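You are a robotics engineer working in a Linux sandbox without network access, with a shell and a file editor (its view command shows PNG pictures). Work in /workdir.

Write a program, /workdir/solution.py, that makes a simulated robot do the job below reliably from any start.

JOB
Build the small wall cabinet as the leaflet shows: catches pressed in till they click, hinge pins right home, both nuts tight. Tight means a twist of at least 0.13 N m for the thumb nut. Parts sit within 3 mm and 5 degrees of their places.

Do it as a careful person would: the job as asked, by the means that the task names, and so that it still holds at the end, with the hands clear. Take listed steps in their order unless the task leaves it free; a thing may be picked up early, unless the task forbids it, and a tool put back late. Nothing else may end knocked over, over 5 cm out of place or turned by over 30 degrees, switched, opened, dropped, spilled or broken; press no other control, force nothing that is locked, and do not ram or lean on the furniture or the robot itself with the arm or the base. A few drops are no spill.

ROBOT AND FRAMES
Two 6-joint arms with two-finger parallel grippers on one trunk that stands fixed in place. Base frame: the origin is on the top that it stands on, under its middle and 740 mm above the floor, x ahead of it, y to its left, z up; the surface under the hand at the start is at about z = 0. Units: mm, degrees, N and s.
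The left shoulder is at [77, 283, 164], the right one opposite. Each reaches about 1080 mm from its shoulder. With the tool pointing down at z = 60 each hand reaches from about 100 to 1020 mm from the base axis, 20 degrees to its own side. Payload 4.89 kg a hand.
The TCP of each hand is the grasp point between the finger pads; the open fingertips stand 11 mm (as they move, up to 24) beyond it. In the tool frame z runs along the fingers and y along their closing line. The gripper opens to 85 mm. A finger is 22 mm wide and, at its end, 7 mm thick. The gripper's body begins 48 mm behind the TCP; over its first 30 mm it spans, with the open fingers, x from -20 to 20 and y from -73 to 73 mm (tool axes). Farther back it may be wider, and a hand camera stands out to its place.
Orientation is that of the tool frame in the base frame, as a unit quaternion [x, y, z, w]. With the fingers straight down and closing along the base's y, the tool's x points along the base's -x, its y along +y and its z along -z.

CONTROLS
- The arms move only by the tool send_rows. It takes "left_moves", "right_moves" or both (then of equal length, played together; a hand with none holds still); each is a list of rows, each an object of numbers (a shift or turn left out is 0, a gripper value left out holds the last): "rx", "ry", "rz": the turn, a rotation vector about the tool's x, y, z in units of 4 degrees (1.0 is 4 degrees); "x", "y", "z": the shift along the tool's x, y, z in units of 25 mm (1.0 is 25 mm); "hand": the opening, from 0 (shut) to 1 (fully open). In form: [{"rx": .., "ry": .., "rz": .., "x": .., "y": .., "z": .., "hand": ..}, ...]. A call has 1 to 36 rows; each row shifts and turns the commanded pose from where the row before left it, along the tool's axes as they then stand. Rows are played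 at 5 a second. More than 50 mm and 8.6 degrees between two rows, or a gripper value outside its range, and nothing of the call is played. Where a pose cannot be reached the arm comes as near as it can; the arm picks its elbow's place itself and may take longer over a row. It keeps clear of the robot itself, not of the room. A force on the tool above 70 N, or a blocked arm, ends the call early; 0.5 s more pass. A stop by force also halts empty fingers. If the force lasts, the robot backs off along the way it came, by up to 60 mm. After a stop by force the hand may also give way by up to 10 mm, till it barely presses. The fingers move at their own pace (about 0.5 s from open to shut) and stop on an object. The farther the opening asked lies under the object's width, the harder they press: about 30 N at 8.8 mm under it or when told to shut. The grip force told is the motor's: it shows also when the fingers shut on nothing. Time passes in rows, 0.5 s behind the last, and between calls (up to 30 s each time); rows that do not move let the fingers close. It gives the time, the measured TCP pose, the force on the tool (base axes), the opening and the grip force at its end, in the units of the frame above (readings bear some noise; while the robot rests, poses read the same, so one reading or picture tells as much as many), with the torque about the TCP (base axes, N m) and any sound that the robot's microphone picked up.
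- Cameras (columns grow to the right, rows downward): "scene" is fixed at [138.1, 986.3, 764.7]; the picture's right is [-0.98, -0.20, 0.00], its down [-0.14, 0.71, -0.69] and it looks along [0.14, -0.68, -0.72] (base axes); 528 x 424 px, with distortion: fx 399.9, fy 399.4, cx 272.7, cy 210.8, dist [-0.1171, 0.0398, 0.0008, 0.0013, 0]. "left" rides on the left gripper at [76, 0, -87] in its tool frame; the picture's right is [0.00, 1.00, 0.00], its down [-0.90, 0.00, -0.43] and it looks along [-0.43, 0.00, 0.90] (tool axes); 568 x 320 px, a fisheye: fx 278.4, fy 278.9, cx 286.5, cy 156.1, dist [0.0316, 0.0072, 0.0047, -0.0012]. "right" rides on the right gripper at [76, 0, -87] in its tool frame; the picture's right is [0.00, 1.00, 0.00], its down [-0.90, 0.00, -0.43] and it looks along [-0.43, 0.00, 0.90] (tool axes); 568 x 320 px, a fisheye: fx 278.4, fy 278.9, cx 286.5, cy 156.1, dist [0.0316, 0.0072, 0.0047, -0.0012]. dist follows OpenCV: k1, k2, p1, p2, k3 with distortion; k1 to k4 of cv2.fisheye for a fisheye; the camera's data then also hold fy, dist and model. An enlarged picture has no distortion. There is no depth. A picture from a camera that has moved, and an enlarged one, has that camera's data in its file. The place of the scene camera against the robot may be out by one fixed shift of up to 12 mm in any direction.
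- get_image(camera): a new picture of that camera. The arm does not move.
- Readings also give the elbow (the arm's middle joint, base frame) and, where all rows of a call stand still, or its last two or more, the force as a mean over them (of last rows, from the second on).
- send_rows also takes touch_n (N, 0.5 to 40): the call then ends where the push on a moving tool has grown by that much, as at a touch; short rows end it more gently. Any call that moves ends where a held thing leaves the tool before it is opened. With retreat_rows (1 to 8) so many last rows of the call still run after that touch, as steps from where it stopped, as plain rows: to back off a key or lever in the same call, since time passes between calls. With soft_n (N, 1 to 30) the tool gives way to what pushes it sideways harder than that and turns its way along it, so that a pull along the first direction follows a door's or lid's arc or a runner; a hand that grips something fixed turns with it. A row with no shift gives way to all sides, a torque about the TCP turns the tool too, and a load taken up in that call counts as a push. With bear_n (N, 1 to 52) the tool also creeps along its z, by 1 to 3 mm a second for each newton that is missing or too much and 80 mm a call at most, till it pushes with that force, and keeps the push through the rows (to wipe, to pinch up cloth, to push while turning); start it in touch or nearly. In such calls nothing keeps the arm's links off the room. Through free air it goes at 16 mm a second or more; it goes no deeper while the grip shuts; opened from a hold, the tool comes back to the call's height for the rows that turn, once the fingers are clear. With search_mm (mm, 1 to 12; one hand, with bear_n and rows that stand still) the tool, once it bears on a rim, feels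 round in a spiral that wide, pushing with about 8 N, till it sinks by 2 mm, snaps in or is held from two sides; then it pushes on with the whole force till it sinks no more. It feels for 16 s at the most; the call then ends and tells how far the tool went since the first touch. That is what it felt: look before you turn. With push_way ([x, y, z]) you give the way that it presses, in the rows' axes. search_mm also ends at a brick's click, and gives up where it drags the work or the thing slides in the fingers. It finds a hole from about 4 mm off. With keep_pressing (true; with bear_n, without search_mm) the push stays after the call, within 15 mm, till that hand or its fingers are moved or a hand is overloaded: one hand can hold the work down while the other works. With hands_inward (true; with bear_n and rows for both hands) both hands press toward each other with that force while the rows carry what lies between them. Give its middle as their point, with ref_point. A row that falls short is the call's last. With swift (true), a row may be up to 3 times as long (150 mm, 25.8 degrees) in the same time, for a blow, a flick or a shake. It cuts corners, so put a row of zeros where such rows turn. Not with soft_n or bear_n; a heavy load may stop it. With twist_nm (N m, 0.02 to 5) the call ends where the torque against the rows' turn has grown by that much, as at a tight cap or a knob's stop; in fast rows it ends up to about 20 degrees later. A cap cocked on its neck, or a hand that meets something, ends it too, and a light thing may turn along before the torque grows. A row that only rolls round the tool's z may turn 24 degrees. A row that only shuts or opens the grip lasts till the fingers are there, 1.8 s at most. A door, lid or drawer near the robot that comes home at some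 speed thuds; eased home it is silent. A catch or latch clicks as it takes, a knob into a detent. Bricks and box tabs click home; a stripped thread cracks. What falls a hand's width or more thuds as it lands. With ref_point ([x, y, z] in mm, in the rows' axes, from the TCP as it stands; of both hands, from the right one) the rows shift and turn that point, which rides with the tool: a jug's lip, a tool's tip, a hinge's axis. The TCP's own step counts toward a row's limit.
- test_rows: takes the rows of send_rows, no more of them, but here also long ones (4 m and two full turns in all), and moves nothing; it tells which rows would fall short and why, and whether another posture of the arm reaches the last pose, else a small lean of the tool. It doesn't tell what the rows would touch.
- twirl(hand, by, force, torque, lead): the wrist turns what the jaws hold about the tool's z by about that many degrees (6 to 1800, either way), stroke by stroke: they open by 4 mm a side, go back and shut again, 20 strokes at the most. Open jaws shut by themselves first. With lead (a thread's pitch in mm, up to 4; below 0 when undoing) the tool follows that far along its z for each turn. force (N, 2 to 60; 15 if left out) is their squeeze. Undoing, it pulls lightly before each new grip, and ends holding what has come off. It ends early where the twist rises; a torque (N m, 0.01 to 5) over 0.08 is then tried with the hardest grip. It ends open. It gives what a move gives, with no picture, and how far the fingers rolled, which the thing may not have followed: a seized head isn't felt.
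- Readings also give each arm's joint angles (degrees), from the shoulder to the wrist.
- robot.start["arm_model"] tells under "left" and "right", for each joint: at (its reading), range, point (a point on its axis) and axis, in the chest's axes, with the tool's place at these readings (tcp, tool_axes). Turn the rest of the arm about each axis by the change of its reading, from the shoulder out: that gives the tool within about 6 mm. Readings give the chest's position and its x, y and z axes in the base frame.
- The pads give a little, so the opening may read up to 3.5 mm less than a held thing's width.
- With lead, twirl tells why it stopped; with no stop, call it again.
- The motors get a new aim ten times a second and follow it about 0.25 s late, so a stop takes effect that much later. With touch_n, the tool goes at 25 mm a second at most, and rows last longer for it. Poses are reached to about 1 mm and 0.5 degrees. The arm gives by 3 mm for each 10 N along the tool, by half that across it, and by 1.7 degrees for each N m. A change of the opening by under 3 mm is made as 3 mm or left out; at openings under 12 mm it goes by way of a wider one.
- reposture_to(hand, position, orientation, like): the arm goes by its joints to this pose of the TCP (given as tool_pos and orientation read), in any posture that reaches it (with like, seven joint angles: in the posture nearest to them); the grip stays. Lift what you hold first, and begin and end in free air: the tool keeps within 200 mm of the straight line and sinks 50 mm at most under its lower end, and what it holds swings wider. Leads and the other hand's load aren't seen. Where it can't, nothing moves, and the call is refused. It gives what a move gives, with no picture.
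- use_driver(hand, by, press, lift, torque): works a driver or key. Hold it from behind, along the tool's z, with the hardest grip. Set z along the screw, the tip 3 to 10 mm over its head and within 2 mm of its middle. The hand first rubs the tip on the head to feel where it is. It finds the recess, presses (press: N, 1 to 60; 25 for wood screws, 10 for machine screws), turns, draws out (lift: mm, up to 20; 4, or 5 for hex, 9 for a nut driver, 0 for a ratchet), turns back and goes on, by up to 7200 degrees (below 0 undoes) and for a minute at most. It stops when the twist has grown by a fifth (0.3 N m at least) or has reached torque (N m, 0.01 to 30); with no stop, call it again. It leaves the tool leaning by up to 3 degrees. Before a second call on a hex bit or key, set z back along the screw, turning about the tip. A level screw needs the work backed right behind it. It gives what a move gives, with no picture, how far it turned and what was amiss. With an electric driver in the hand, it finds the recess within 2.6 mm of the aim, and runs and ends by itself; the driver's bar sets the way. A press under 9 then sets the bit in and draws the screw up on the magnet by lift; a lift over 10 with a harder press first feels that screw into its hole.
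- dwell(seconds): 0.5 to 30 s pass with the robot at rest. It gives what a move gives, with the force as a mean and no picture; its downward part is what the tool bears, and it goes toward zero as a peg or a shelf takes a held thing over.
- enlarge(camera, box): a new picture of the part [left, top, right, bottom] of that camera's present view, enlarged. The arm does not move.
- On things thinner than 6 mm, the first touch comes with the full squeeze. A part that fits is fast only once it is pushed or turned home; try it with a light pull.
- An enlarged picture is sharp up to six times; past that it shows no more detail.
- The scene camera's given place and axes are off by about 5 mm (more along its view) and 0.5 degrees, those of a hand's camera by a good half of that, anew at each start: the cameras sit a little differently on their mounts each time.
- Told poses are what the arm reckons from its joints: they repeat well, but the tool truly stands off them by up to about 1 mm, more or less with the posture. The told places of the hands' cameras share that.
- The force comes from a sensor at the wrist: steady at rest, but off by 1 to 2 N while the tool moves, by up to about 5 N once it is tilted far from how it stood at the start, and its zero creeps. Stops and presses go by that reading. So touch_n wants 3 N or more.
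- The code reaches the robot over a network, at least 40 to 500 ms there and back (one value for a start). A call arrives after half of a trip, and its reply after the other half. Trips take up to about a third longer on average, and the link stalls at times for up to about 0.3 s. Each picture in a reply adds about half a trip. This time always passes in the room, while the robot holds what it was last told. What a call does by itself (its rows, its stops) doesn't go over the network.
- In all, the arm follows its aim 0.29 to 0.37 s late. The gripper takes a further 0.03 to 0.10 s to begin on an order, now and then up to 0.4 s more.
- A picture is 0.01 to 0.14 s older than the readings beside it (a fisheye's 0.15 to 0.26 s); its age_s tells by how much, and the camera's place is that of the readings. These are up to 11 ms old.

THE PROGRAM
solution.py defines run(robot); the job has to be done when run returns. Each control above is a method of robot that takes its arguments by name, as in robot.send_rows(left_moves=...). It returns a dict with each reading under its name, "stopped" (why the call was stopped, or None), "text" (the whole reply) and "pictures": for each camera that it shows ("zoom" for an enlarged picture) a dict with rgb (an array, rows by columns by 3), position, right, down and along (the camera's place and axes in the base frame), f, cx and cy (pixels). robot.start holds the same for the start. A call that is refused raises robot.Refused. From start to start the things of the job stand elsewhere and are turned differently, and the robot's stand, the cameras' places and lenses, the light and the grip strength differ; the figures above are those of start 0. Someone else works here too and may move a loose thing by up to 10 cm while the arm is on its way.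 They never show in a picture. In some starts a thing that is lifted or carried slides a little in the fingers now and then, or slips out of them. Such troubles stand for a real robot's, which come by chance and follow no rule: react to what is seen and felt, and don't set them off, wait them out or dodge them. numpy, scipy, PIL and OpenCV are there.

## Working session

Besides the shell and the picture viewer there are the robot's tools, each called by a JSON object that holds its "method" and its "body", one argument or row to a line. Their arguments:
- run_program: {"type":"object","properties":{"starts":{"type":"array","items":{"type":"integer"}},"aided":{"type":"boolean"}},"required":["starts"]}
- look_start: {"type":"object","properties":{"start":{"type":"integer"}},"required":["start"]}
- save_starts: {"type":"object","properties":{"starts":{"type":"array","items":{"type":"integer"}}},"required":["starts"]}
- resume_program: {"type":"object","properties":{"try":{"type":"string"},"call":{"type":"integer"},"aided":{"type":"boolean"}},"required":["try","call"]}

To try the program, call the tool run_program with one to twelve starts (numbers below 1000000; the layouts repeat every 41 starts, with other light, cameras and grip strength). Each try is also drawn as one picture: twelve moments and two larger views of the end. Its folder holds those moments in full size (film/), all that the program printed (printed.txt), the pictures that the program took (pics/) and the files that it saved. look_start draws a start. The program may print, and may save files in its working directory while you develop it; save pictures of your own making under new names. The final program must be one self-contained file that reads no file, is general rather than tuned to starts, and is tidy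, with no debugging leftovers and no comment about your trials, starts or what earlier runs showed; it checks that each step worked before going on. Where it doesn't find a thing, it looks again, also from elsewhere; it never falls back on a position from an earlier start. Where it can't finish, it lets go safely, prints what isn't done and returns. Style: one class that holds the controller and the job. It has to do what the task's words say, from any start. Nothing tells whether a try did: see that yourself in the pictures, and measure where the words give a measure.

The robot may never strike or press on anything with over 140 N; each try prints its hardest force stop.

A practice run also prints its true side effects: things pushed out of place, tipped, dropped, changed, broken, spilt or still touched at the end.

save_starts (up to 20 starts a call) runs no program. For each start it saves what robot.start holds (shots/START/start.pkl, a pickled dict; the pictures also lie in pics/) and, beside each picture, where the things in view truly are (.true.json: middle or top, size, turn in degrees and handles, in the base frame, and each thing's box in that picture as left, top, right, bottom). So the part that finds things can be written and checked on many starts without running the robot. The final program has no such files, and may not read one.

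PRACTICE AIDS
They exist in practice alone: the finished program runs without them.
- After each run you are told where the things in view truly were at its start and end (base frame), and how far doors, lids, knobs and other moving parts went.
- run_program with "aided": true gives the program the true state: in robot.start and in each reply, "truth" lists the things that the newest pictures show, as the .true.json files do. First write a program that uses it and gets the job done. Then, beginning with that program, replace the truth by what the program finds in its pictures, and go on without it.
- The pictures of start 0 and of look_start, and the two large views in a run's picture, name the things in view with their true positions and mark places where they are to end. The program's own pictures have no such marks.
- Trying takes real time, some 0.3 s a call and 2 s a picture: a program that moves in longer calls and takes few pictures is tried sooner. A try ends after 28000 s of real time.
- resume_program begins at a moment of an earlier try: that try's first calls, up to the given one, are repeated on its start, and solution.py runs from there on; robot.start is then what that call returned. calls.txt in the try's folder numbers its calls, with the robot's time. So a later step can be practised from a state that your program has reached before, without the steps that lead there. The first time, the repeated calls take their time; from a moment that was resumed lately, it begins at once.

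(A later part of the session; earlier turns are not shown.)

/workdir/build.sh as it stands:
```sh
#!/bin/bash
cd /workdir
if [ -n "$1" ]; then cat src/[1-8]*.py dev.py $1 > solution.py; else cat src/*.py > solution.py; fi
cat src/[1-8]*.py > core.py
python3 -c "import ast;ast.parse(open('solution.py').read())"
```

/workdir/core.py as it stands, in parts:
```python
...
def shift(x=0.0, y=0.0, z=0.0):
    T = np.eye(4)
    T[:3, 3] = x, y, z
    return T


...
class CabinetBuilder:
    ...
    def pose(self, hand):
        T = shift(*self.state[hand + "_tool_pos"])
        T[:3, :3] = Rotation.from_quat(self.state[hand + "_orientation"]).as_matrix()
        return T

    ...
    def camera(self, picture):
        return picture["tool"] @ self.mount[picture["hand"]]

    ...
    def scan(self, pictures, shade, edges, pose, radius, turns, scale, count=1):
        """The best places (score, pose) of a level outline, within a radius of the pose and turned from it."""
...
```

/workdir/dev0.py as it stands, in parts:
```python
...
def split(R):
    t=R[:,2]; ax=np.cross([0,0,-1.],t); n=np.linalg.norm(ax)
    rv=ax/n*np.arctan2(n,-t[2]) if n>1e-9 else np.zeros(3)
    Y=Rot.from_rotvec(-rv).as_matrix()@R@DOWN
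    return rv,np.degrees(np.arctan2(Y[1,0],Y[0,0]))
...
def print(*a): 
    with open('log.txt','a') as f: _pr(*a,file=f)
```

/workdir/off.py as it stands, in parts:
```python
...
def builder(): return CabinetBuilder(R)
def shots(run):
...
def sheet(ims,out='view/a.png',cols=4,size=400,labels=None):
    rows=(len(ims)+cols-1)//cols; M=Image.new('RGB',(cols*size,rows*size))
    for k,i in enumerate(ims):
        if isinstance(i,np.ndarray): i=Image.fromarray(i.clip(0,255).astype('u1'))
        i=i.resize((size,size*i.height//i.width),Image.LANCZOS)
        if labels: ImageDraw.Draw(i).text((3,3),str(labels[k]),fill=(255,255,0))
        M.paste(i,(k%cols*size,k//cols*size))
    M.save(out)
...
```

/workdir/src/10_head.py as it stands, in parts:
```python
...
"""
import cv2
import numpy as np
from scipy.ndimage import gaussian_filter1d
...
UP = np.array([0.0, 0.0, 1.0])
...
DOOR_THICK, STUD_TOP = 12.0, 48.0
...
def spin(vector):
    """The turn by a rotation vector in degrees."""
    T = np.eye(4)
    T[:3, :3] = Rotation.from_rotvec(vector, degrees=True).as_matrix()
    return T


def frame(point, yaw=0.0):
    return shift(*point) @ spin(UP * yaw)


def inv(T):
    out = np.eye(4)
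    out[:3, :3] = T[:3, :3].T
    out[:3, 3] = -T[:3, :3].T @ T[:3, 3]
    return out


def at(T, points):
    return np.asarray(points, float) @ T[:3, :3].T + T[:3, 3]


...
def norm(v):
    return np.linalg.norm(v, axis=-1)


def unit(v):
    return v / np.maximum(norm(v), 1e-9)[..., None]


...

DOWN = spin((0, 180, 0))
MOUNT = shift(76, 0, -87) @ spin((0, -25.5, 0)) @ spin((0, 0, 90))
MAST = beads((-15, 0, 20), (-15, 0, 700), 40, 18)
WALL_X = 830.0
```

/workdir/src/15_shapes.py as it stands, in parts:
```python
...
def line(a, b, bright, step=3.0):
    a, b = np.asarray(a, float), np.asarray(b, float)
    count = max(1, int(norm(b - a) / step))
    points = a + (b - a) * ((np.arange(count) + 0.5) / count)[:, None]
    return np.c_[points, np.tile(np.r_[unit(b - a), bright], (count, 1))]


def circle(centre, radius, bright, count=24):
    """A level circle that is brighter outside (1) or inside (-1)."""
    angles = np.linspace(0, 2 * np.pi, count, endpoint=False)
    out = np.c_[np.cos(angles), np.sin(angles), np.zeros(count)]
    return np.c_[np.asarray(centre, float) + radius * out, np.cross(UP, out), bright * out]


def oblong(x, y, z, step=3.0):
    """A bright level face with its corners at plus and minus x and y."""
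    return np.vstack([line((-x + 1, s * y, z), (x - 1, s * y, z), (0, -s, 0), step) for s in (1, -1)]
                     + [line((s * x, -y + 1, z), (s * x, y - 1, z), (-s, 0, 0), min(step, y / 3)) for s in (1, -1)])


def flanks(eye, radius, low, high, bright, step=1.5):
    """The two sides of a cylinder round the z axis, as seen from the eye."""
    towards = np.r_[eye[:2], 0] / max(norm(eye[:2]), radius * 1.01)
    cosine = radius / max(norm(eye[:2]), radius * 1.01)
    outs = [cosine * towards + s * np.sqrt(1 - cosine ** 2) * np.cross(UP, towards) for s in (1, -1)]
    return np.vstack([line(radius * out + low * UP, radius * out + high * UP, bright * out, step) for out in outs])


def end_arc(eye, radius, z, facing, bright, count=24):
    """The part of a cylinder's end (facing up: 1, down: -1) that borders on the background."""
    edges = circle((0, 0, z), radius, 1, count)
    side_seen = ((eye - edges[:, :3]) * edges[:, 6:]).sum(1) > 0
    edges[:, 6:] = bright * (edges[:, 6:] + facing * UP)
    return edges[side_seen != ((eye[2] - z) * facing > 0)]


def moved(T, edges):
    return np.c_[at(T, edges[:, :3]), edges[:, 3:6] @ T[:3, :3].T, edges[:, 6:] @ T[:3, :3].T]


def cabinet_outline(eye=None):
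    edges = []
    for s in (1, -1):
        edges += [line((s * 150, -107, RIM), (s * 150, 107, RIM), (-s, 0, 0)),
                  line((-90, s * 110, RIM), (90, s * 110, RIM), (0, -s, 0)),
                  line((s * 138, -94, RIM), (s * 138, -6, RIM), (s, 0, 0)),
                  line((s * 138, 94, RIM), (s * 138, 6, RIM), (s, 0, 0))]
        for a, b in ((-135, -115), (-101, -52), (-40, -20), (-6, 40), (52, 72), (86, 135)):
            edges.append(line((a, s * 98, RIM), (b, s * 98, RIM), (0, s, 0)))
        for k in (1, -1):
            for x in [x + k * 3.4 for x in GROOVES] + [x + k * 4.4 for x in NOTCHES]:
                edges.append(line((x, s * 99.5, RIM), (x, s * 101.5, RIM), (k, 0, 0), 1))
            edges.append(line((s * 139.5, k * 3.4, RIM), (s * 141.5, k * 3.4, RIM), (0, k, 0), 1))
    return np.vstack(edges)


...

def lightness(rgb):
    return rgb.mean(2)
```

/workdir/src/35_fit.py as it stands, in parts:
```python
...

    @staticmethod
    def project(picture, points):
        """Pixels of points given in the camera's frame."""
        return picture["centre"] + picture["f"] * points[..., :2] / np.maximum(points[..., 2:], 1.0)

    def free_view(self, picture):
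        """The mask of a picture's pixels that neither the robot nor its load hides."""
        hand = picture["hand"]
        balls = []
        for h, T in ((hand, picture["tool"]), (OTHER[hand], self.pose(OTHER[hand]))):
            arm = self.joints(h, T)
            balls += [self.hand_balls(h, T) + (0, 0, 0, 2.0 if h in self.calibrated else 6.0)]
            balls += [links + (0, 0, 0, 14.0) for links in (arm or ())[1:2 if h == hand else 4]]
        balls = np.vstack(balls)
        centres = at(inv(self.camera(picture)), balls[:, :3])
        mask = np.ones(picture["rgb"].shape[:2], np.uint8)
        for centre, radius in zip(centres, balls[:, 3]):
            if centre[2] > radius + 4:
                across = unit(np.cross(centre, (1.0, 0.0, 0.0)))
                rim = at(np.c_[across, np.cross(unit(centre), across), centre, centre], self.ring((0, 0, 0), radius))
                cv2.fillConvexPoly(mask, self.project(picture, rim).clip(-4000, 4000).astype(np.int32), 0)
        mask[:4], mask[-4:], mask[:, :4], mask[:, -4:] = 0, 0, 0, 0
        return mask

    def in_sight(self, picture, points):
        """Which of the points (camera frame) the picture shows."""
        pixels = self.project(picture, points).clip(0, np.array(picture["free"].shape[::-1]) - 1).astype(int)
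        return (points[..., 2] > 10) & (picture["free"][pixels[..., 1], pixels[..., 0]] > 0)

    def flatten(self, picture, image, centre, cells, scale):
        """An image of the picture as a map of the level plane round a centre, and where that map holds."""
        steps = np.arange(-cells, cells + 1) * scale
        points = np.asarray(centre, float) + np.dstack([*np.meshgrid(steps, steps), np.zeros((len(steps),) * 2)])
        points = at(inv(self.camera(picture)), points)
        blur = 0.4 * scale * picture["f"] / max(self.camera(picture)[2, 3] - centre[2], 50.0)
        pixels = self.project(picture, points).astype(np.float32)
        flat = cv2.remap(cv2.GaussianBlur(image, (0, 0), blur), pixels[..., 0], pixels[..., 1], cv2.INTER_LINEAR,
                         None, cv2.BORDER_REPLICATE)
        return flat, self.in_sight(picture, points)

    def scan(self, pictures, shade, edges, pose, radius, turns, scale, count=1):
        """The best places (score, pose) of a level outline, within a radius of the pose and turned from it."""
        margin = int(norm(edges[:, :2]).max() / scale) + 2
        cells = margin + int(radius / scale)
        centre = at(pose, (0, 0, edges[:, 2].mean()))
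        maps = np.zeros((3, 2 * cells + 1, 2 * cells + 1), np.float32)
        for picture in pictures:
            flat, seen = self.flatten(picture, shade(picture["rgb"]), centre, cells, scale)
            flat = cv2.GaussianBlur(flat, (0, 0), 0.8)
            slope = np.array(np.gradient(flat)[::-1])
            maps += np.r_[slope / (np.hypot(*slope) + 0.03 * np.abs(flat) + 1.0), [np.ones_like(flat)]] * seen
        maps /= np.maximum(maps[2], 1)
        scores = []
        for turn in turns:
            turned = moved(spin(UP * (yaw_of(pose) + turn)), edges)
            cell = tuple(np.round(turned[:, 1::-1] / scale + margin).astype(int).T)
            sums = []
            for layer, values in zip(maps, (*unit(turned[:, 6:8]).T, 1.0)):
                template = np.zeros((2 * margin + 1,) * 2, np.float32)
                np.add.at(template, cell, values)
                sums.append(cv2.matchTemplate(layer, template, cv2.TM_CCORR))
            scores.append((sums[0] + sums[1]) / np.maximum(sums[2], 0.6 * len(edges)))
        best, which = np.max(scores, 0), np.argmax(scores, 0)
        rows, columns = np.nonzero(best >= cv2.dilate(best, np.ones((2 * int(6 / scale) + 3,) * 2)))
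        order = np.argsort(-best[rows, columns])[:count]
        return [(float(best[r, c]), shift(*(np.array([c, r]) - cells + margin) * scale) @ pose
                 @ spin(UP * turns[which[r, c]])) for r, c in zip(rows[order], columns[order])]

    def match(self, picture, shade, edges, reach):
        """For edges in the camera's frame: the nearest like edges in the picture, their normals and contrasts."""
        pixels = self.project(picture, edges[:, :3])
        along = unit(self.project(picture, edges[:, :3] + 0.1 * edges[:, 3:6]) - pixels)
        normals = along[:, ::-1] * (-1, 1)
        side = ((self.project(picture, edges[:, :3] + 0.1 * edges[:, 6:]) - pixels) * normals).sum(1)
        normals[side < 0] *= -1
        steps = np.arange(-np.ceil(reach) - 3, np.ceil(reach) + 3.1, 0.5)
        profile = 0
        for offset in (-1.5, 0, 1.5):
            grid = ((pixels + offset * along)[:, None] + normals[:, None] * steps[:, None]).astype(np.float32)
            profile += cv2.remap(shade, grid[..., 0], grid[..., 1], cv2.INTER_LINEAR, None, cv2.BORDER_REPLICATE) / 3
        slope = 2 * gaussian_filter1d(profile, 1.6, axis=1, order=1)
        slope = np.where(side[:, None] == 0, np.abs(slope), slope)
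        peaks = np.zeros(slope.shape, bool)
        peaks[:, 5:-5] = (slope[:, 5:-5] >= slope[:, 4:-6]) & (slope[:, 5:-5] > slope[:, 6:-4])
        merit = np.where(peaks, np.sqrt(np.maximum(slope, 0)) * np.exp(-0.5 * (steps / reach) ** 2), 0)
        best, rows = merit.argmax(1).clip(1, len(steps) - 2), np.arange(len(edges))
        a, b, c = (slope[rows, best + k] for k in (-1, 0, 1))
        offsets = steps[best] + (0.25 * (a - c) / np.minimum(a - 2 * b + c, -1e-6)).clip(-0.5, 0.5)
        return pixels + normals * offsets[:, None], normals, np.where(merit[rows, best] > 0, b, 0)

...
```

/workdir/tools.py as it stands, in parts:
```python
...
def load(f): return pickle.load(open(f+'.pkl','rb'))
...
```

View /workdir/view/a.png

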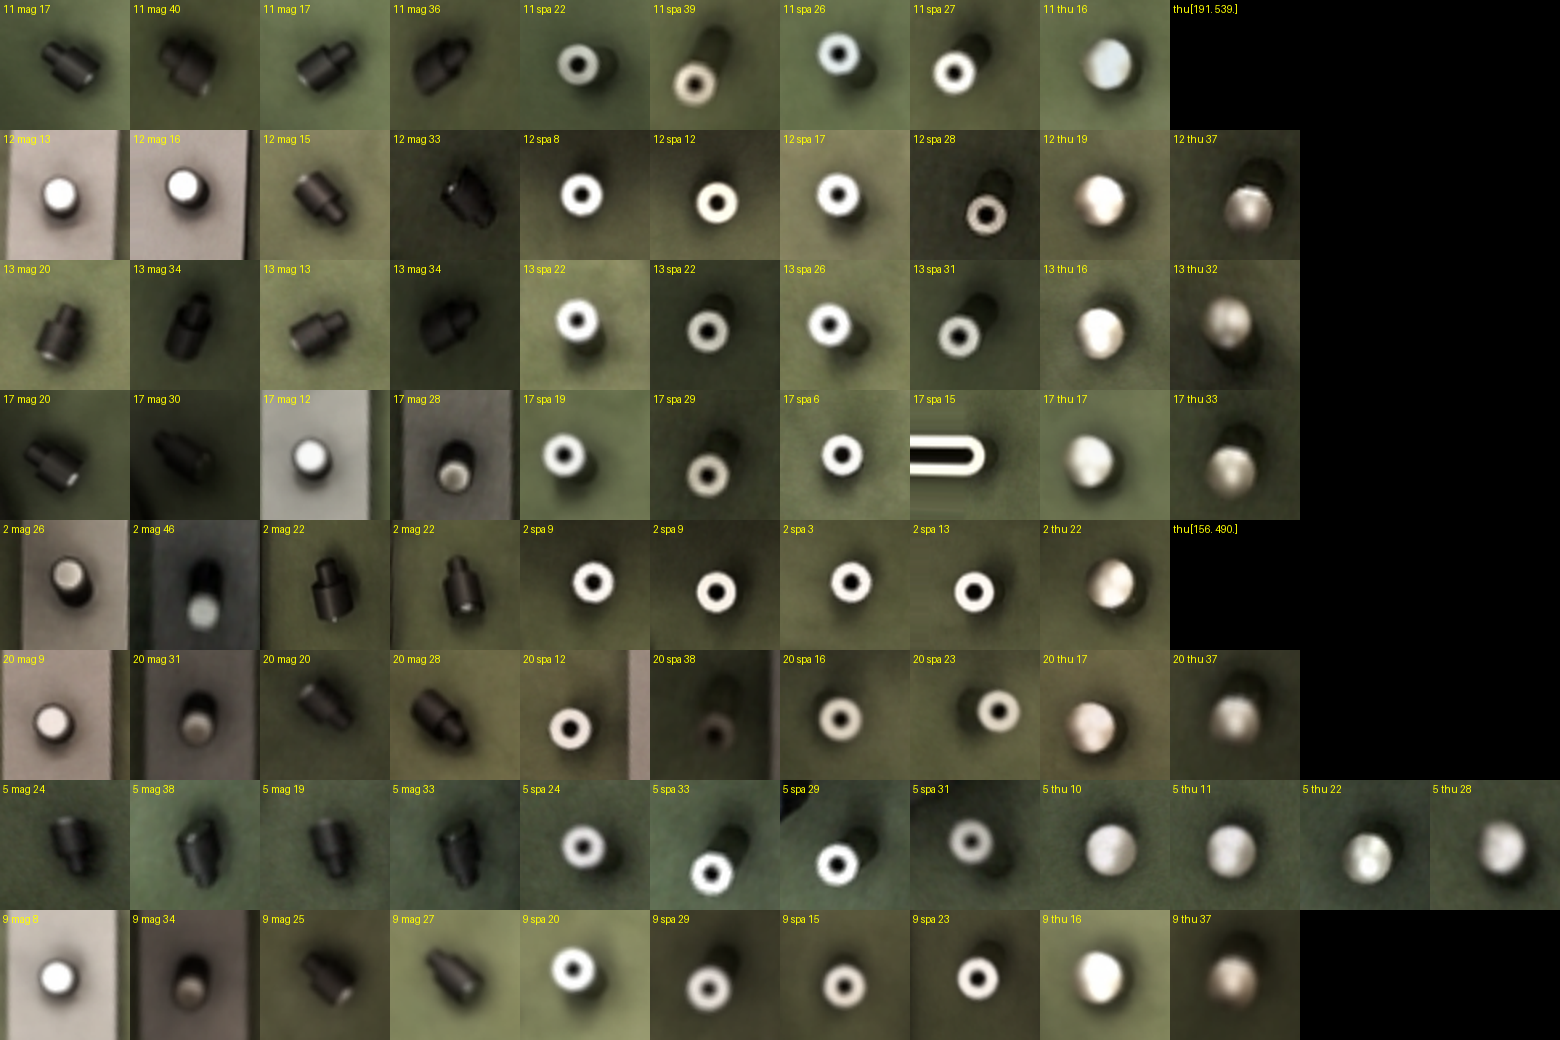

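```bash
cd /workdir && python3 - <<'EOF'
s=open('src/15_shapes.py').read()
s=s[:s.index('def lightness')]
s=s.replace("def cabinet_outline(eye=None):","def cabinet_outline(eye):")
s+='''def lying(outline):
    """The outline of a round part, with its z axis laid along x."""
    return lambda eye: moved(LIE, outline(at(inv(LIE), eye)))


def door_outline(eye):
    return np.vstack([oblong(150, 110, DOOR_THICK, 4.0)[:]])


def shelf_outline(eye):
    edges = oblong(102, 3, 36)
    slot = [line((s * 3.4, -2, 36), (s * 3.4, 2, 36), (s, 0, 0), 0.8) for s in (1, -1)]
    return np.vstack([edges[np.abs(edges[:, 0]) > 5], *slot])


def divider_outline(eye):
    return oblong(142, 3, 29)


def bar_outline(eye):
    return np.vstack([oblong(80, 8, 4), circle((48, 0, 4), 3.7, 1, 12), circle((-48, 0, 4), 3.7, 1, 12)])


def rail_outline(eye):
    return np.vstack([flanks(eye, 4, -101, 101, -1, 3.0), *(end_arc(eye, 4, s * 102.5, s, -1) for s in (1, -1))])


def pin_outline(eye):
    """Its tip is towards z."""
    return np.vstack([flanks(eye, 6, -33.5, -16.5, -1), flanks(eye, 2.5, -12, 29, -1), end_arc(eye, 5.4, -35.5, -1, -1),
                      [edge for edge in end_arc(eye, 6, -15.5, 1, -1, 36) if abs(np.cross(unit(eye), edge[:3])[2]) > 3]])


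def catch_outline(eye):
    """Its magnet is towards z."""
    return np.vstack([flanks(eye, 7, -2, 9, 1, 0.8), flanks(eye, 4, -9.3, -5, 1, 0.8), end_arc(eye, 3.3, -10.5, -1, 1, 16),
                      end_arc(eye, 7, 9.5, 1, 1, 32)])


def magnet_outline(eye):
    """A catch that stands on its stem."""
    return np.vstack([circle((0, 0, 10.5), 5.6, -1), end_arc(eye, 7, 9.5, 1, 1)])


def spacer_outline(eye):
    return np.vstack([circle((0, 0, 10), 7, -1, 32), circle((0, 0, 10), 3.3, 1, 20)])


def nut_outline(eye):
    return circle((0, 0, 6.5), 8.8, -1, 36)


def lightness(rgb):
    return rgb.mean(2)


def greenness(rgb):
    return rgb @ np.float32([-0.5, 2, -1])


def redness(rgb):
    return 200 * (rgb[..., 0] - rgb[..., 1]) / (rgb[..., 0] + rgb[..., 1] + 20)


def yellowness(rgb):
    return rgb[..., 0] - rgb[..., 2]


Kind = namedtuple("Kind", "outline shade height turn step scale least")
KINDS = {
    "cabinet": Kind(cabinet_outline, lightness, 0.0, 180, 2.0, 3.0, 0.4),
    "door": Kind(door_outline, lightness, 30.0, 180, 2.5, 3.5, 0.5),
    "shelf": Kind(shelf_outline, lightness, 42.0, 180, 2.5, 2.0, 0.5),
    "divider": Kind(divider_outline, lightness, 35.0, 180, 2.0, 2.0, 0.5),
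    "rail": Kind(lying(rail_outline), redness, 22.0, 180, 3.0, 2.0, 0.4),
    "bar": Kind(bar_outline, lightness, 4.0, 180, 3.0, 2.0, 0.5),
    "pin": Kind(lying(pin_outline), yellowness, 24.0, 360, 7.5, 1.5, 0.5),
    "lying catch": Kind(lying(catch_outline), greenness, 7.0, 360, 20.0, 1.2, 0.4),
    "standing catch": Kind(magnet_outline, lightness, 12.5, 0, 1.0, 1.0, 0.5),
    "spacer": Kind(spacer_outline, lightness, 10.0, 0, 1.0, 1.0, 0.5),
    "nut": Kind(nut_outline, lightness, 8.5, 0, 1.0, 1.0, 0.5),
}
'''
s=s.replace("np.vstack([oblong(150, 110, DOOR_THICK, 4.0)[:]])","oblong(150, 110, DOOR_THICK, 4.0)")
open('src/15_shapes.py','w').write(s)
s=open('src/10_head.py').read()
s=s.replace("import cv2\n","from collections import namedtuple\n\nimport cv2\n").replace("DOWN = spin((0, 180, 0))\n","DOWN = spin((0, 180, 0))\nLIE = spin((0, 90, 0))\n")
open('src/10_head.py','w').write(s)
EOF
./build.sh exp.py; cat > t.py <<'EOF'
from off import *
import time
s=builder()
NAME={'cabinet':'small cabinet','door':'small cabinet door','shelf':'slotted shelf','divider':'long divider','rail':'guard rail','bar':'pull bar','pin':'hinge pin','lying catch':'magnet catch','standing catch':'magnet catch','spacer':'spacer','nut':'thumb nut'}
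kinds=sys.argv[1].split(',')
for run in sorted(glob.glob('runs/012_*')):
    P=[p for p in shots(run) if p['tag']=='survey']
    K=pickle.load(open(run+'/truth.pkl','rb'))
    for kind in kinds:
        k=KINDS[kind]; t0=time.time(); c=[]
        for p in P:
            C=s.camera(p); mid=at(p['tool'],(-20,0,0)); mid[2]=k.height
            c+=s.scan([p],k.shade,k.outline(UP*500),frame(mid),330,np.arange(0,max(k.turn,1),k.step),k.scale,6)
        c.sort(key=lambda a:-a[0]); m=[]
        for sc,T in c:
            if all(norm(T[:2,3]-U[:2,3])>15 for _,U in m): m.append((sc,T))
        def lab(T):
            d=[(norm(T[:2,3]-t['centre'][:2]),t['name']) for t in K]; d.sort(); return ('*' if d[0][1]==NAME[kind] else d[0][1][-5:]) if d[0][0]<16 else '(%d,%d)'%tuple(T[:2,3])
        print(run[14:],kind,'%.0fs'%(time.time()-t0),' '.join('%.2f%s'%(sc,lab(T)) for sc,T in m[:5]))
EOF
(python3 t.py spacer,nut,"standing catch","lying catch",pin > o1.txt &  python3 t.py cabinet,door,shelf,rail,bar > o2.txt; wait; sort -k2,3 -s o1.txt | sort -s -k2,2 ; sort -s -k2,2 o2.txt)
```

```text
11 lying catch 3s 0.80* 0.76(674,382) 0.73(5,8) 0.72(771,283) 0.71(223,89)
12 lying catch 3s 0.75* 0.72(288,-32) 0.72(440,-186) 0.72(654,156) 0.70(515,167)
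13 lying catch 3s 0.78* 0.77(522,190) 0.76* 0.75(677,272) 0.73(261,-400)
17 lying catch 3s 0.74(664,262) 0.72(352,-596) 0.72(242,-397) 0.72(328,251) 0.71(264,-403)
2 lying catch 3s 0.77* 0.74(785,642) 0.72(783,498) 0.70* 0.69(332,214)
20 lying catch 4s 0.76(677,248) 0.74(498,264) 0.74* 0.73(535,-271) 0.71(257,-404)
5 lying catch 3s 0.74* 0.73m jar 0.72* 0.72(365,253) 0.71(371,-522)
9 lying catch 4s 0.75(745,305) 0.74* 0.73(653,286) 0.73* 0.72(350,-590)
11 nut 1s 0.88* 0.87pacer 0.86(69,183) 0.81pacer 0.68(401,-196)
12 nut 1s 0.92pacer 0.87(239,51) 0.87* 0.84pacer 0.67(-65,-16)
13 nut 1s 0.89(128,62) 0.88* 0.87pacer 0.85pacer 0.65(282,-356)
17 nut 1s 0.88(279,128) 0.87* 0.87pacer 0.86pacer 0.65(365,-264)
2 nut 1s 0.88(131,259) 0.87* 0.86pacer 0.78pacer 0.65(194,-44)
20 nut 1s 0.88pacer 0.87(109,175) 0.87* 0.82pacer 0.64(242,313)
5 nut 1s 0.90* 0.89* 0.89pacer 0.88pacer 0.78(266,-75)
9 nut 1s 0.90pacer 0.87pacer 0.87* 0.86(87,152) 0.65(247,-364)
11 pin 6s 0.90* 0.90* 0.83(486,-118) 0.82(489,-84) 0.82(497,-3)
17 pin 6s 0.92* 0.91* 0.83 rail 0.82(375,-40) 0.81(480,-20)
12 pin 7s 0.92* 0.92* 0.83(237,-201) 0.82(310,-216) 0.81(445,-125)
13 pin 7s 0.93* 0.91* 0.84(489,-91) 0.83(473,-92) 0.83(386,-128)
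9 pin 7s 0.92* 0.90* 0.87(328,608) 0.86(316,564) 0.83(495,-62)
2 pin 8s 0.91* 0.91* 0.81(513,144) 0.80(495,-53) 0.80(466,67)
20 pin 9s 0.90* 0.90* 0.82(370,-142) 0.82(414,-135) 0.82(490,-123)
5 pin 9s 0.92* 0.92* 0.86(255,-141) 0.86(245,-103) 0.85(272,-141)
11 spacer 1s 0.90* 0.89* 0.60(375,-649) 0.57(383,-663) 0.54(287,-608)
12 spacer 1s 0.92* 0.91* 0.54(459,-338) 0.52(223,313) 0.50(368,-372)
13 spacer 1s 0.91* 0.90* 0.54(307,-347) 0.53(401,-348) 0.48(130,69)
17 spacer 1s 0.90* 0.90* 0.55(481,-273) 0.53(387,-267) 0.44(480,-17)
2 spacer 1s 0.92* 0.92* 0.64(342,-549) 0.60(378,-549) 0.60(377,-650)
20 spacer 1s 0.91* 0.90* 0.47(485,273) 0.47(524,-296) 0.47(477,-139)
5 spacer 1s 0.90* 0.89* 0.56(230,-337) 0.54(321,-317) 0.44(311,-395)
9 spacer 1s 0.91* 0.87* 0.52(275,-351) 0.51(362,-321) 0.46(89,153)
11 standing catch 1s 0.43(760,289) 0.41(224,134) 0.39(291,73) 0.39(671,122) 0.39(669,101)
12 standing catch 1s 0.49* 0.45(353,-393) 0.45(289,-23) 0.43(321,-306) 0.42(327,-323)
13 standing catch 1s 0.38(229,32) 0.37(361,-250) 0.37(358,-331) 0.37(228,308) 0.36(365,-285)
17 standing catch 1s 0.42(657,-28) 0.40(340,-417) 0.39(326,-180) 0.38(215,-16) 0.38(328,-162)
2 standing catch 1s 0.46* 0.42(296,483) 0.40(220,234) 0.39(514,-92) 0.38(368,-120)
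20 standing catch 1s 0.49(673,-44) 0.40(217,-21) 0.40* 0.36(387,-294) 0.35(384,-275)
5 standing catch 1s 0.41(384,-239) 0.41(168,-15) 0.40(384,-204) 0.39(722,410) 0.37(249,-199)
9 standing catch 1s 0.46* 0.43(736,314) 0.39(203,15) 0.37(284,11) 0.36(206,394)
11 bar 5s 0.87* 0.69(529,54) 0.67(513,54) 0.64(380,63) 0.64(478,61)
12 bar 6s 0.86* 0.86* 0.70(517,268) 0.70(311,55) 0.70(485,266)
13 bar 5s 0.90* 0.72(507,302) 0.72(433,-59) 0.70(543,-43) 0.68(487,298)
17 bar 4s 0.87* 0.72(518,8) 0.66(406,7) 0.65(422,10) 0.64(583,842)
2 bar 4s 0.90* 0.81(312,471) 0.70(480,201) 0.70(384,201) 0.69(312,431)
20 bar 5s 0.81* 0.67(349,348) 0.67(511,30) 0.65(428,7) 0.65(477,-145)
5 bar 5s 0.91* 0.75(238,-339) 0.73(256,-335) 0.73(377,-45) 0.72(220,80)
9 bar 4s 0.89* 0.69(525,-5) 0.65(549,138) 0.63(472,-1) 0.62(551,156)
11 cabinet 7s 0.79* 0.53(458,192) 0.50(450,232) 0.49(378,193) 0.47(424,257)
12 cabinet 8s 0.79* 0.51(414,86) 0.50(372,152) 0.49(414,53) 0.49(452,84)
13 cabinet 8s 0.79* 0.51(448,54) 0.49(383,164) 0.49(405,132) 0.48(459,183)
17 cabinet 7s 0.77* 0.54(444,82) 0.54(444,112) 0.49(479,153) 0.48(444,46)
2 cabinet 4s 0.79* 0.54(420,373) 0.51(380,389) 0.50(420,403) 0.50(446,347)
20 cabinet 5s 0.75* 0.50(408,224) 0.48(465,174) 0.46(369,227) 0.46(511,-209)
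5 cabinet 7s 0.84* 0.55(369,28) 0.52(328,54) 0.52(394,102) 0.50(401,65)
9 cabinet 7s 0.76* 0.53(412,97) 0.51(453,141) 0.50(375,140) 0.50(378,221)
11 door 4s 0.89* 0.79(463,248) 0.70(367,655) 0.70(425,213) 0.67(463,220)
12 door 5s 0.90* 0.73(402,486) 0.71(459,83) 0.71(441,122) 0.70(707,-24)
13 door 4s 0.87* 0.68(437,108) 0.68(456,107) 0.66(462,185) 0.65(469,150)
17 door 5s 0.90* 0.77(443,168) 0.66(485,185) 0.66(464,159) 0.64(339,528)
2 door 4s 0.78(443,373) 0.74* 0.72(719,317) 0.69(443,390) 0.67(438,343)
20 door 4s 0.85* 0.72(443,177) 0.71(426,175) 0.69(523,-197) 0.69(458,210)
5 door 6s 0.90* 0.72(364,542) 0.66(387,89) 0.63(414,138) 0.63(384,110)
9 door 4s 0.86* 0.71(389,546) 0.70(436,153) 0.66(458,182) 0.64(483,563)
11 rail 5s 0.85* 0.84* 0.84* 0.81* 0.81(454,-156)
12 rail 6s 0.84* 0.83* 0.82* 0.72(485,439) 0.72(463,431)
13 rail 5s 0.84* 0.84* 0.84* 0.70(448,-13) 0.70shelf
17 rail 4s 0.85* 0.85* 0.84* 0.83(422,-164) 0.82(446,-166)
2 rail 4s 0.87* 0.86* 0.85* 0.83(467,-57) 0.83(461,-23)
20 rail 4s 0.83* 0.82* 0.82* 0.80(488,-268) 0.80(504,-266)
5 rail 5s 0.87* 0.86* 0.86* 0.82* 0.82(280,-247)
9 rail 4s 0.85* 0.84* 0.81* 0.81(452,-136) 0.81(436,-172)
11 shelf 6s 0.90* 0.89* 0.82(382,9) 0.81vider 0.81(398,11)
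12 shelf 6s 0.90* 0.89* 0.82vider 0.82(367,-140) 0.82(303,-164)
13 shelf 9s 0.89* 0.86* 0.80(372,-101) 0.79vider 0.78(439,-103)
17 shelf 7s 0.88* 0.86* 0.80(440,-22) 0.80(368,-7) 0.80(388,-22)
2 shelf 5s 0.88* 0.87* 0.79(444,108) 0.79vider 0.78(376,113)
20 shelf 6s 0.88* 0.86* 0.82(397,-105) 0.81(548,-114) 0.78vider
5 shelf 8s 0.87* 0.84* 0.79(352,-69) 0.78(282,-55) 0.77(330,-75)
9 shelf 6s 0.89* 0.87* 0.84(419,-27) 0.83vider 0.81(382,-40)
```

```bash
cd /workdir
python3 - <<'EOF'
s=open('src/35_fit.py').read()
a=s.index('    def scan'); b=s.index('        steps = np.arange(-np.ceil(reach)')
s=s[:a]+'''    @staticmethod
    def traced(edges, mapping):
        """Edges on a plane that `mapping` takes points to: places, directions and normals to the brighter side."""
        places = mapping(edges[:, :3])
        along = unit(mapping(edges[:, :3] + 0.1 * edges[:, 3:6]) - places)
        normals = along[:, ::-1] * (-1, 1)
        normals[((mapping(edges[:, :3] + 0.1 * edges[:, 6:]) - places) * normals).sum(1) < 0] *= -1
        return places, along, normals

    def scan(self, picture, shade, outline, pose, radius, turns, scale, count=1):
        """The best places (score, pose) of an outline, shifted up to a radius from a pose and turned about z."""
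        eye = self.camera(picture)[:3, 3]
        level = at(pose, outline(at(inv(pose), eye))[:, :3])[:, 2].mean()
        centre = np.r_[pose[:2, 3], level]
        poses = [shift(*centre) @ spin(UP * turn) @ shift(*-centre) @ pose for turn in turns]
        traces = [self.traced(moved(T, outline(at(inv(T), eye))),
                              lambda p: (eye + (p - eye) * (level - eye[2]) / (p[:, 2:] - eye[2]) - centre)[:, :2] / scale)
                  for T in poses]
        margin = int(max(np.abs(trace[0]).max() for trace in traces)) + 2
        cells = margin + int(radius / scale)
        flat, seen = self.flatten(picture, shade(picture["rgb"]), centre, cells, scale)
        flat = cv2.GaussianBlur(flat, (0, 0), 0.7)
        slope = np.array(np.gradient(flat)[::-1])
        maps = np.float32(np.r_[slope / (np.hypot(*slope) + 0.03 * np.abs(flat) + 1.0), [np.ones_like(flat)]] * seen)
        scores = []
        for places, _, normals in traces:
            sums = []
            for layer, values in zip(maps, (*normals.T, 1.0)):
                template = np.zeros((2 * margin + 1,) * 2, np.float32)
                np.add.at(template, tuple(np.round(places[:, ::-1] + margin).astype(int).T), values)
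                sums.append(cv2.matchTemplate(layer, template, cv2.TM_CCORR))
            scores.append((sums[0] + sums[1]) / (0.2 * len(places) + 0.8 * np.maximum(sums[2], 0.4 * len(places))))
        best, which = np.max(scores, 0), np.argmax(scores, 0)
        rows, columns = np.nonzero(best >= cv2.dilate(best, np.ones((2 * int(6 / scale) + 3,) * 2)))
        order = np.argsort(-best[rows, columns])[:count]
        return [(float(best[r, c]), shift(*(np.array([c, r]) - cells + margin) * scale) @ poses[which[r, c]])
                for r, c in zip(rows[order], columns[order])]

    def colours(self, picture, points):
        """The picture's colours at points of the base frame."""
        pixels = self.project(picture, at(inv(self.camera(picture)), points)).astype(np.float32)[None]
        return cv2.remap(picture["rgb"], pixels, None, cv2.INTER_LINEAR, None, cv2.BORDER_REPLICATE)[0]

    def match(self, picture, shade, edges, reach):
        """For edges in the camera's frame: the nearest like edges in the picture, their normals and contrasts."""
        pixels, along, normals = self.traced(edges, lambda points: self.project(picture, points))
'''+s[b:]
s=s.replace("        slope = np.where(side[:, None] == 0, np.abs(slope), slope)\n","        slope = np.where(edges[:, 6:].any(1)[:, None], slope, np.abs(slope))\n")
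open('src/35_fit.py','w').write(s)

s=open('src/15_shapes.py').read()
s=s.replace("min(step, y / 3))","min(step, y / 8))")
a=s.index('def magnet_outline'); b=s.index('def spacer_outline')
s=s[:a]+'''def standing_catch_outline(eye):
    return np.vstack([flanks(eye, 7, -2, 9, 1, 0.8), end_arc(eye, 7, -2.5, -1, 1, 32), end_arc(eye, 7, 9.5, 1, 1, 32)])


'''+s[b:]
s=s.replace("end_arc(eye, 4, s * 102.5, s, -1)","end_arc(eye, 4, s * 102.5, s, -1, 32)")
a=s.index('Kind = ')
s=s[:a]+'''def is_gold(colours):
    body, ground = np.median(colours([(x, 0, 4) for x in range(-32, -17, 2)]), 0), \\
        np.median(colours([(x, y, -14) for x in range(-10, 20, 5) for y in (-13, 13)]), 0)
    return body[2] < 0.55 * body[0] and yellowness(body) > yellowness(ground) + 45 and ground[2] > 0.55 * ground[0]


def is_black(colours):
    body = np.median(colours(circle((-3, 0, 3), 3, 1)[:, :3]), 0)
    ground = colours(circle((0, 0, -6), 17, 1)[:, :3])
    return body.max() < 125 and np.mean(greenness(ground) > 1.35 * greenness(body) + 3) > 0.85 \\
        and np.mean(ground[:, 1] > 0.88 * ground[:, 0]) > 0.7


def is_domed(colours):
    middle, edge = (np.median(lightness(colours(circle((0, 0, 8), r, 1)[:, :3]))) for r in (1.5, 5.2))
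    return middle > 0.7 * edge


Kind = namedtuple("Kind", "outline shade height turn step scale least looks")
KINDS = {
    "cabinet": Kind(cabinet_outline, lightness, 0.0, 180, 2.0, 3.0, 0.6, None),
    "door": Kind(door_outline, lightness, 30.0, 180, 2.5, 3.5, 0.55, None),
    "shelf": Kind(shelf_outline, lightness, 42.0, 180, 2.5, 2.0, 0.6, None),
    "divider": Kind(divider_outline, lightness, 35.0, 180, 2.0, 2.0, 0.6, None),
    "rail": Kind(lying(rail_outline), redness, 22.0, 180, 3.0, 2.0, 0.6, None),
    "bar": Kind(bar_outline, lightness, 4.0, 180, 3.0, 2.0, 0.6, None),
    "pin": Kind(lying(pin_outline), yellowness, 24.0, 360, 7.5, 1.5, 0.6, is_gold),
    "lying catch": Kind(lying(catch_outline), greenness, 7.0, 360, 20.0, 1.2, 0.45, is_black),
    "standing catch": Kind(standing_catch_outline, lightness, 12.5, 0, 1.0, 1.0, 0.5, None),
    "spacer": Kind(spacer_outline, lightness, 10.0, 0, 1.0, 1.0, 0.68, None),
    "nut": Kind(nut_outline, lightness, 8.5, 0, 1.0, 1.0, 0.68, is_domed),
}
'''
s=s.replace("rgb.mean(2)","rgb.mean(-1)")
open('src/15_shapes.py','w').write(s)
s=open('t.py').read()
s=s.replace("c+=s.scan([p],k.shade,k.outline(UP*500),frame(mid),330,np.arange(0,max(k.turn,1),k.step),k.scale,6)",
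"c+=[(sc,T) for sc,T in s.scan(p,k.shade,k.outline,frame(mid),330,np.arange(0,max(k.turn,1),k.step),k.scale,60) if sc>k.least and T[0,3]<620 and (not k.looks or k.looks(lambda q:s.colours(p,at(T,q))))]")
s=s.replace("if all(norm(T[:2,3]-U[:2,3])>15 for _,U in m)","if all((np.abs(at(inv(U),T[:3,3])[:2])>np.abs(k.outline(UP*500)[:,:2]).max(0)*1.2+10).any() for _,U in m)")
open('t.py','w').write(s)
EOF
./build.sh exp.py; (python3 t.py nut,"standing catch","lying catch",pin,bar > o1.txt &  python3 t.py divider,shelf,rail > o2.txt; wait; sort -s -k2,2 o1.txt ; sort -s -k2,2 o2.txt)
```

```text
11 bar 4s 0.87* 0.62(556,331) 0.62(312,335) 0.61(478,61) 0.60(350,407)
12 bar 4s 0.85* 0.67(311,57) 0.64(387,264) 0.63(478,-75) 0.63(542,198)
13 bar 4s 0.90* 0.63(452,0) 0.62(507,302) 0.62(527,-39) 0.62(543,240)
17 bar 4s 0.87* 0.63(406,7) 0.61(338,281)
2 bar 3s 0.91* 0.69(312,471) 0.67(480,201) 0.63(318,196) 0.61(554,469)
20 bar 4s 0.78* 0.63(518,319) 0.63(347,348) 0.61(428,7)
5 bar 3s 0.90* 0.68(220,80) 0.64(278,258) 0.63(288,-57) 0.63(540,106)
9 bar 4s 0.90* 0.62(525,-5) 0.61(214,326) 0.61(549,138) 0.61(214,80)
11 lying catch 3s 0.81* 0.77* 0.66(65,176) 0.65(308,302) 0.63(320,-494)
12 lying catch 3s 0.78* 0.72(465,-314) 0.64(234,51) 0.63(309,318) 0.63(225,322)
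13 lying catch 2s 0.77* 0.74* 0.64(335,-496) 0.64(508,-146) 0.63(131,75)
17 lying catch 2s 0.71(328,251) 0.66pacer 0.62(327,211) 0.61(310,426) 0.61(461,-185)
2 lying catch 2s 0.75* 0.64(514,-101) 0.63(217,235) 0.63(301,180) 0.60(503,-29)
20 lying catch 3s 0.75* 0.72(535,-271) 0.68pacer 0.64(538,-307) 0.62(257,-404)
5 lying catch 2s 0.77* 0.71* 0.69(616,256) 0.67(236,23) 0.65pacer
9 lying catch 3s 0.76* 0.65(301,240) 0.61(209,348) 0.61(494,-253) 0.60(301,93)
11 nut 1s 0.88* 0.86(69,183)
12 nut 1s 0.87(239,51) 0.87*
13 nut 1s 0.89(128,62) 0.89*
17 nut 1s 0.89(279,128) 0.87*
2 nut 1s 0.88(131,259) 0.87*
20 nut 1s 0.88(108,175) 0.88*
5 nut 1s 0.90* 0.89* 0.77(266,-75) 0.77(221,-78) 0.70(516,-57)
9 nut 1s 0.87* 0.86(87,152)
11 pin 6s 0.88* 0.88* 0.78(388,-1) 0.77(391,-40) 0.76(465,5)
12 pin 6s 0.89* 0.89* 0.80(310,-216) 0.79(445,-125) 0.79(420,-176)
13 pin 6s 0.89* 0.89* 0.81(386,-128) 0.78(464,-119) 0.78(349,-172)
17 pin 6s 0.90* 0.89* 0.80(375,-40) 0.79(453,-49) 0.76(536,-23)
2 pin 6s 0.90* 0.86* 0.74(457,142) 0.71(409,55) 0.70(486,66)
20 pin 6s 0.88* 0.86* 0.80(411,-136) 0.78(489,-123) 0.78(378,-181)
5 pin 7s 0.90* 0.90* 0.83(272,-141) 0.82(392,-102) 0.81(272,-100)
9 pin 7s 0.88* 0.87* 0.78(380,-68) 0.78(383,-109) 0.77(497,-58)
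11 standing catch 7s 0.72pacer 0.70shelf 0.70(361,18) 0.68* 0.67(492,-133)
12 standing catch 5s 0.76(241,-6) 0.71(237,261) 0.70(352,-370) 0.69(325,-13) 0.68(229,319)
13 standing catch 6s 0.75(227,306) 0.72(226,368) 0.71(346,-200) 0.70* 0.69(226,37)
17 standing catch 7s 0.78pacer 0.72(216,312) 0.71(348,58) 0.70(211,39) 0.70(327,255)
2 standing catch 9s 0.75(301,188) 0.73(218,238) 0.73(521,215) 0.72(330,213) 0.71*
20 standing catch 5s 0.75pacer 0.71(379,-100) 0.71* 0.70* 0.69(212,39)
5 standing catch 8s 0.78(612,257) 0.78(610,165) 0.72pacer 0.71(517,13) 0.69(484,11)
9 standing catch 6s 0.73(350,-38) 0.71pacer 0.71(322,53) 0.70(533,-13) 0.69*
11 divider 7s 0.86* 0.78(463,-21) 0.74(460,-48) 0.65(458,-6)
12 divider 6s 0.89* 0.78(313,-210) 0.75(327,-244) 0.64(526,128) 0.63(302,124)
13 divider 6s 0.88* 0.76(460,-129) 0.72(464,-165) 0.71(459,-113) 0.71(319,122)
17 divider 7s 0.86* 0.78(450,-58) 0.77(374,-74) 0.75(372,-36) 0.65(368,-87)
2 divider 6s 0.85* 0.81(459,75) 0.77(463,39) 0.71(312,339) 0.69(529,352)
20 divider 6s 0.82(484,-114) 0.82* 0.71(487,-129) 0.70(314,141) 0.66(490,-150)
5 divider 5s 0.86* 0.77(280,-105) 0.75(280,-141) 0.67(375,208) 0.66(362,-19)
9 divider 7s 0.85* 0.78(450,-66) 0.74(454,-102) 0.72(234,244) 0.65(453,-81)
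11 rail 4s 0.83* 0.82* 0.82* 0.64shelf 0.63(313,204)
12 rail 4s 0.84* 0.83* 0.81* 0.71(485,439) 0.68(303,170)
13 rail 4s 0.85* 0.84* 0.84* 0.68shelf 0.67(450,-13)
17 rail 4s 0.84* 0.84* 0.84* 0.65shelf 0.64shelf
2 rail 3s 0.84* 0.84* 0.83* 0.60(313,287)
20 rail 3s 0.82* 0.82* 0.81* 0.68(314,405) 0.63(405,-107)
5 rail 3s 0.86* 0.84* 0.84* 0.75(380,-65) 0.74shelf
9 rail 4s 0.82* 0.81* 0.81* 0.70(404,444) 0.64(305,146)
11 shelf 5s 0.88* 0.88* 0.78(450,29) 0.78(382,9) 0.63(462,-114)
12 shelf 5s 0.90* 0.89* 0.79(367,-140) 0.77(368,-160) 0.64(231,-202)
13 shelf 5s 0.87* 0.82* 0.78(374,-101) 0.64(373,-85) 0.62(566,837)
17 shelf 5s 0.85* 0.83* 0.77(368,-7) 0.74(374,-23) 0.63(522,-23)
2 shelf 4s 0.88* 0.87* 0.75(376,113) 0.74(397,102) 0.71(527,396)
20 shelf 5s 0.87* 0.84* 0.79(397,-105) 0.63(423,-85) 0.60(498,-186)
5 shelf 4s 0.87* 0.83* 0.79(280,-53) 0.77(352,-69) 0.62(549,838)
9 shelf 4s 0.89* 0.86* 0.79(366,-42) 0.71(381,-56) 0.67(238,278)
```

```bash
cd /workdir && head -12 runs/012_start9/calls.txt | cut -c1-150; tail -2 runs/012_start9/calls.txt | cut -c1-150; cat > t2.py <<'EOF'
from off import *
s=builder(); ims=[]
for run in sorted(glob.glob('runs/012_*')):
    K=pickle.load(open(run+'/truth.pkl','rb'))
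    c=[t for t in K if t['name']=='small cabinet'][0]
    print(run[14:],c['centre'][:2],c['yaw'],[(t['name'],t['centre'],t['size'],t['yaw']) for t in K if t['name'] in('leaflet','parts rack','fittings strip')])
    P=[p for p in shots(run) if p['tag']=='survey']
    acc=[];ms=[]
    for p in P:
        f,m=s.flatten(p,p['rgb'],(370,150,0),260,2.7); d=np.hypot(*np.meshgrid(np.arange(-260,261)*2.7+370-s.camera(p)[0,3],np.arange(-260,261)*2.7+150-s.camera(p)[1,3]))
        acc.append(f); ms.append(np.where(m,d,1e9))
    k=np.argmin(ms,0); M=np.take_along_axis(np.array(acc),k[None,...,None],0)[0]*(np.min(ms,0)<1e8)[...,None]
    ims.append(np.rot90(M[::-1])[:, :][:,:][95:430])
sheet(ims,cols=3,size=521); im=Image.open('view/a.png'); W=Image.new('RGB',(1563,1005))
for r in range(3): W.paste(im.crop((0,r*521,1563,r*521+335)),(0,r*335))
W.save('view/a.png')
EOF
python3 t2.py
```

```text
1 0.2 s test_rows
2 4.5 s send_rows
3 4.6 s test_rows
4 7.7 s send_rows
5 7.8 s enlarge
6 7.9 s test_rows
7 11.0 s send_rows
8 11.1 s enlarge
9 11.3 s test_rows
10 14.8 s send_rows
11 14.9 s enlarge
12 15.0 s test_rows
58 81.9 s enlarge
59 83.4 s send_rows
11 [414.0, 231.0] -91.0 []
12 [408.0, 117.0] -88.0 []
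13 [424.0, 134.0] -78.0 []
17 [437.0, 191.0] -91.0 []
2 [411.0, 345.0] -90.0 []
20 [413.0, 197.0] -74.0 []
5 [362.0, 91.0] 4.0 [('leaflet', [634.0, 160.0, 133.0], [420.0, 193.0, 265.0], -90.0), ('parts rack', [315.0, -176.0, 11.0], [246.0, 160.0, 22.0], -90.0), ('fittings strip', [165.0, 172.0, 12.0], [400.0, 40.0, 24.0], -90.0)]
9 [409.0, 181.0] -91.0 []
```

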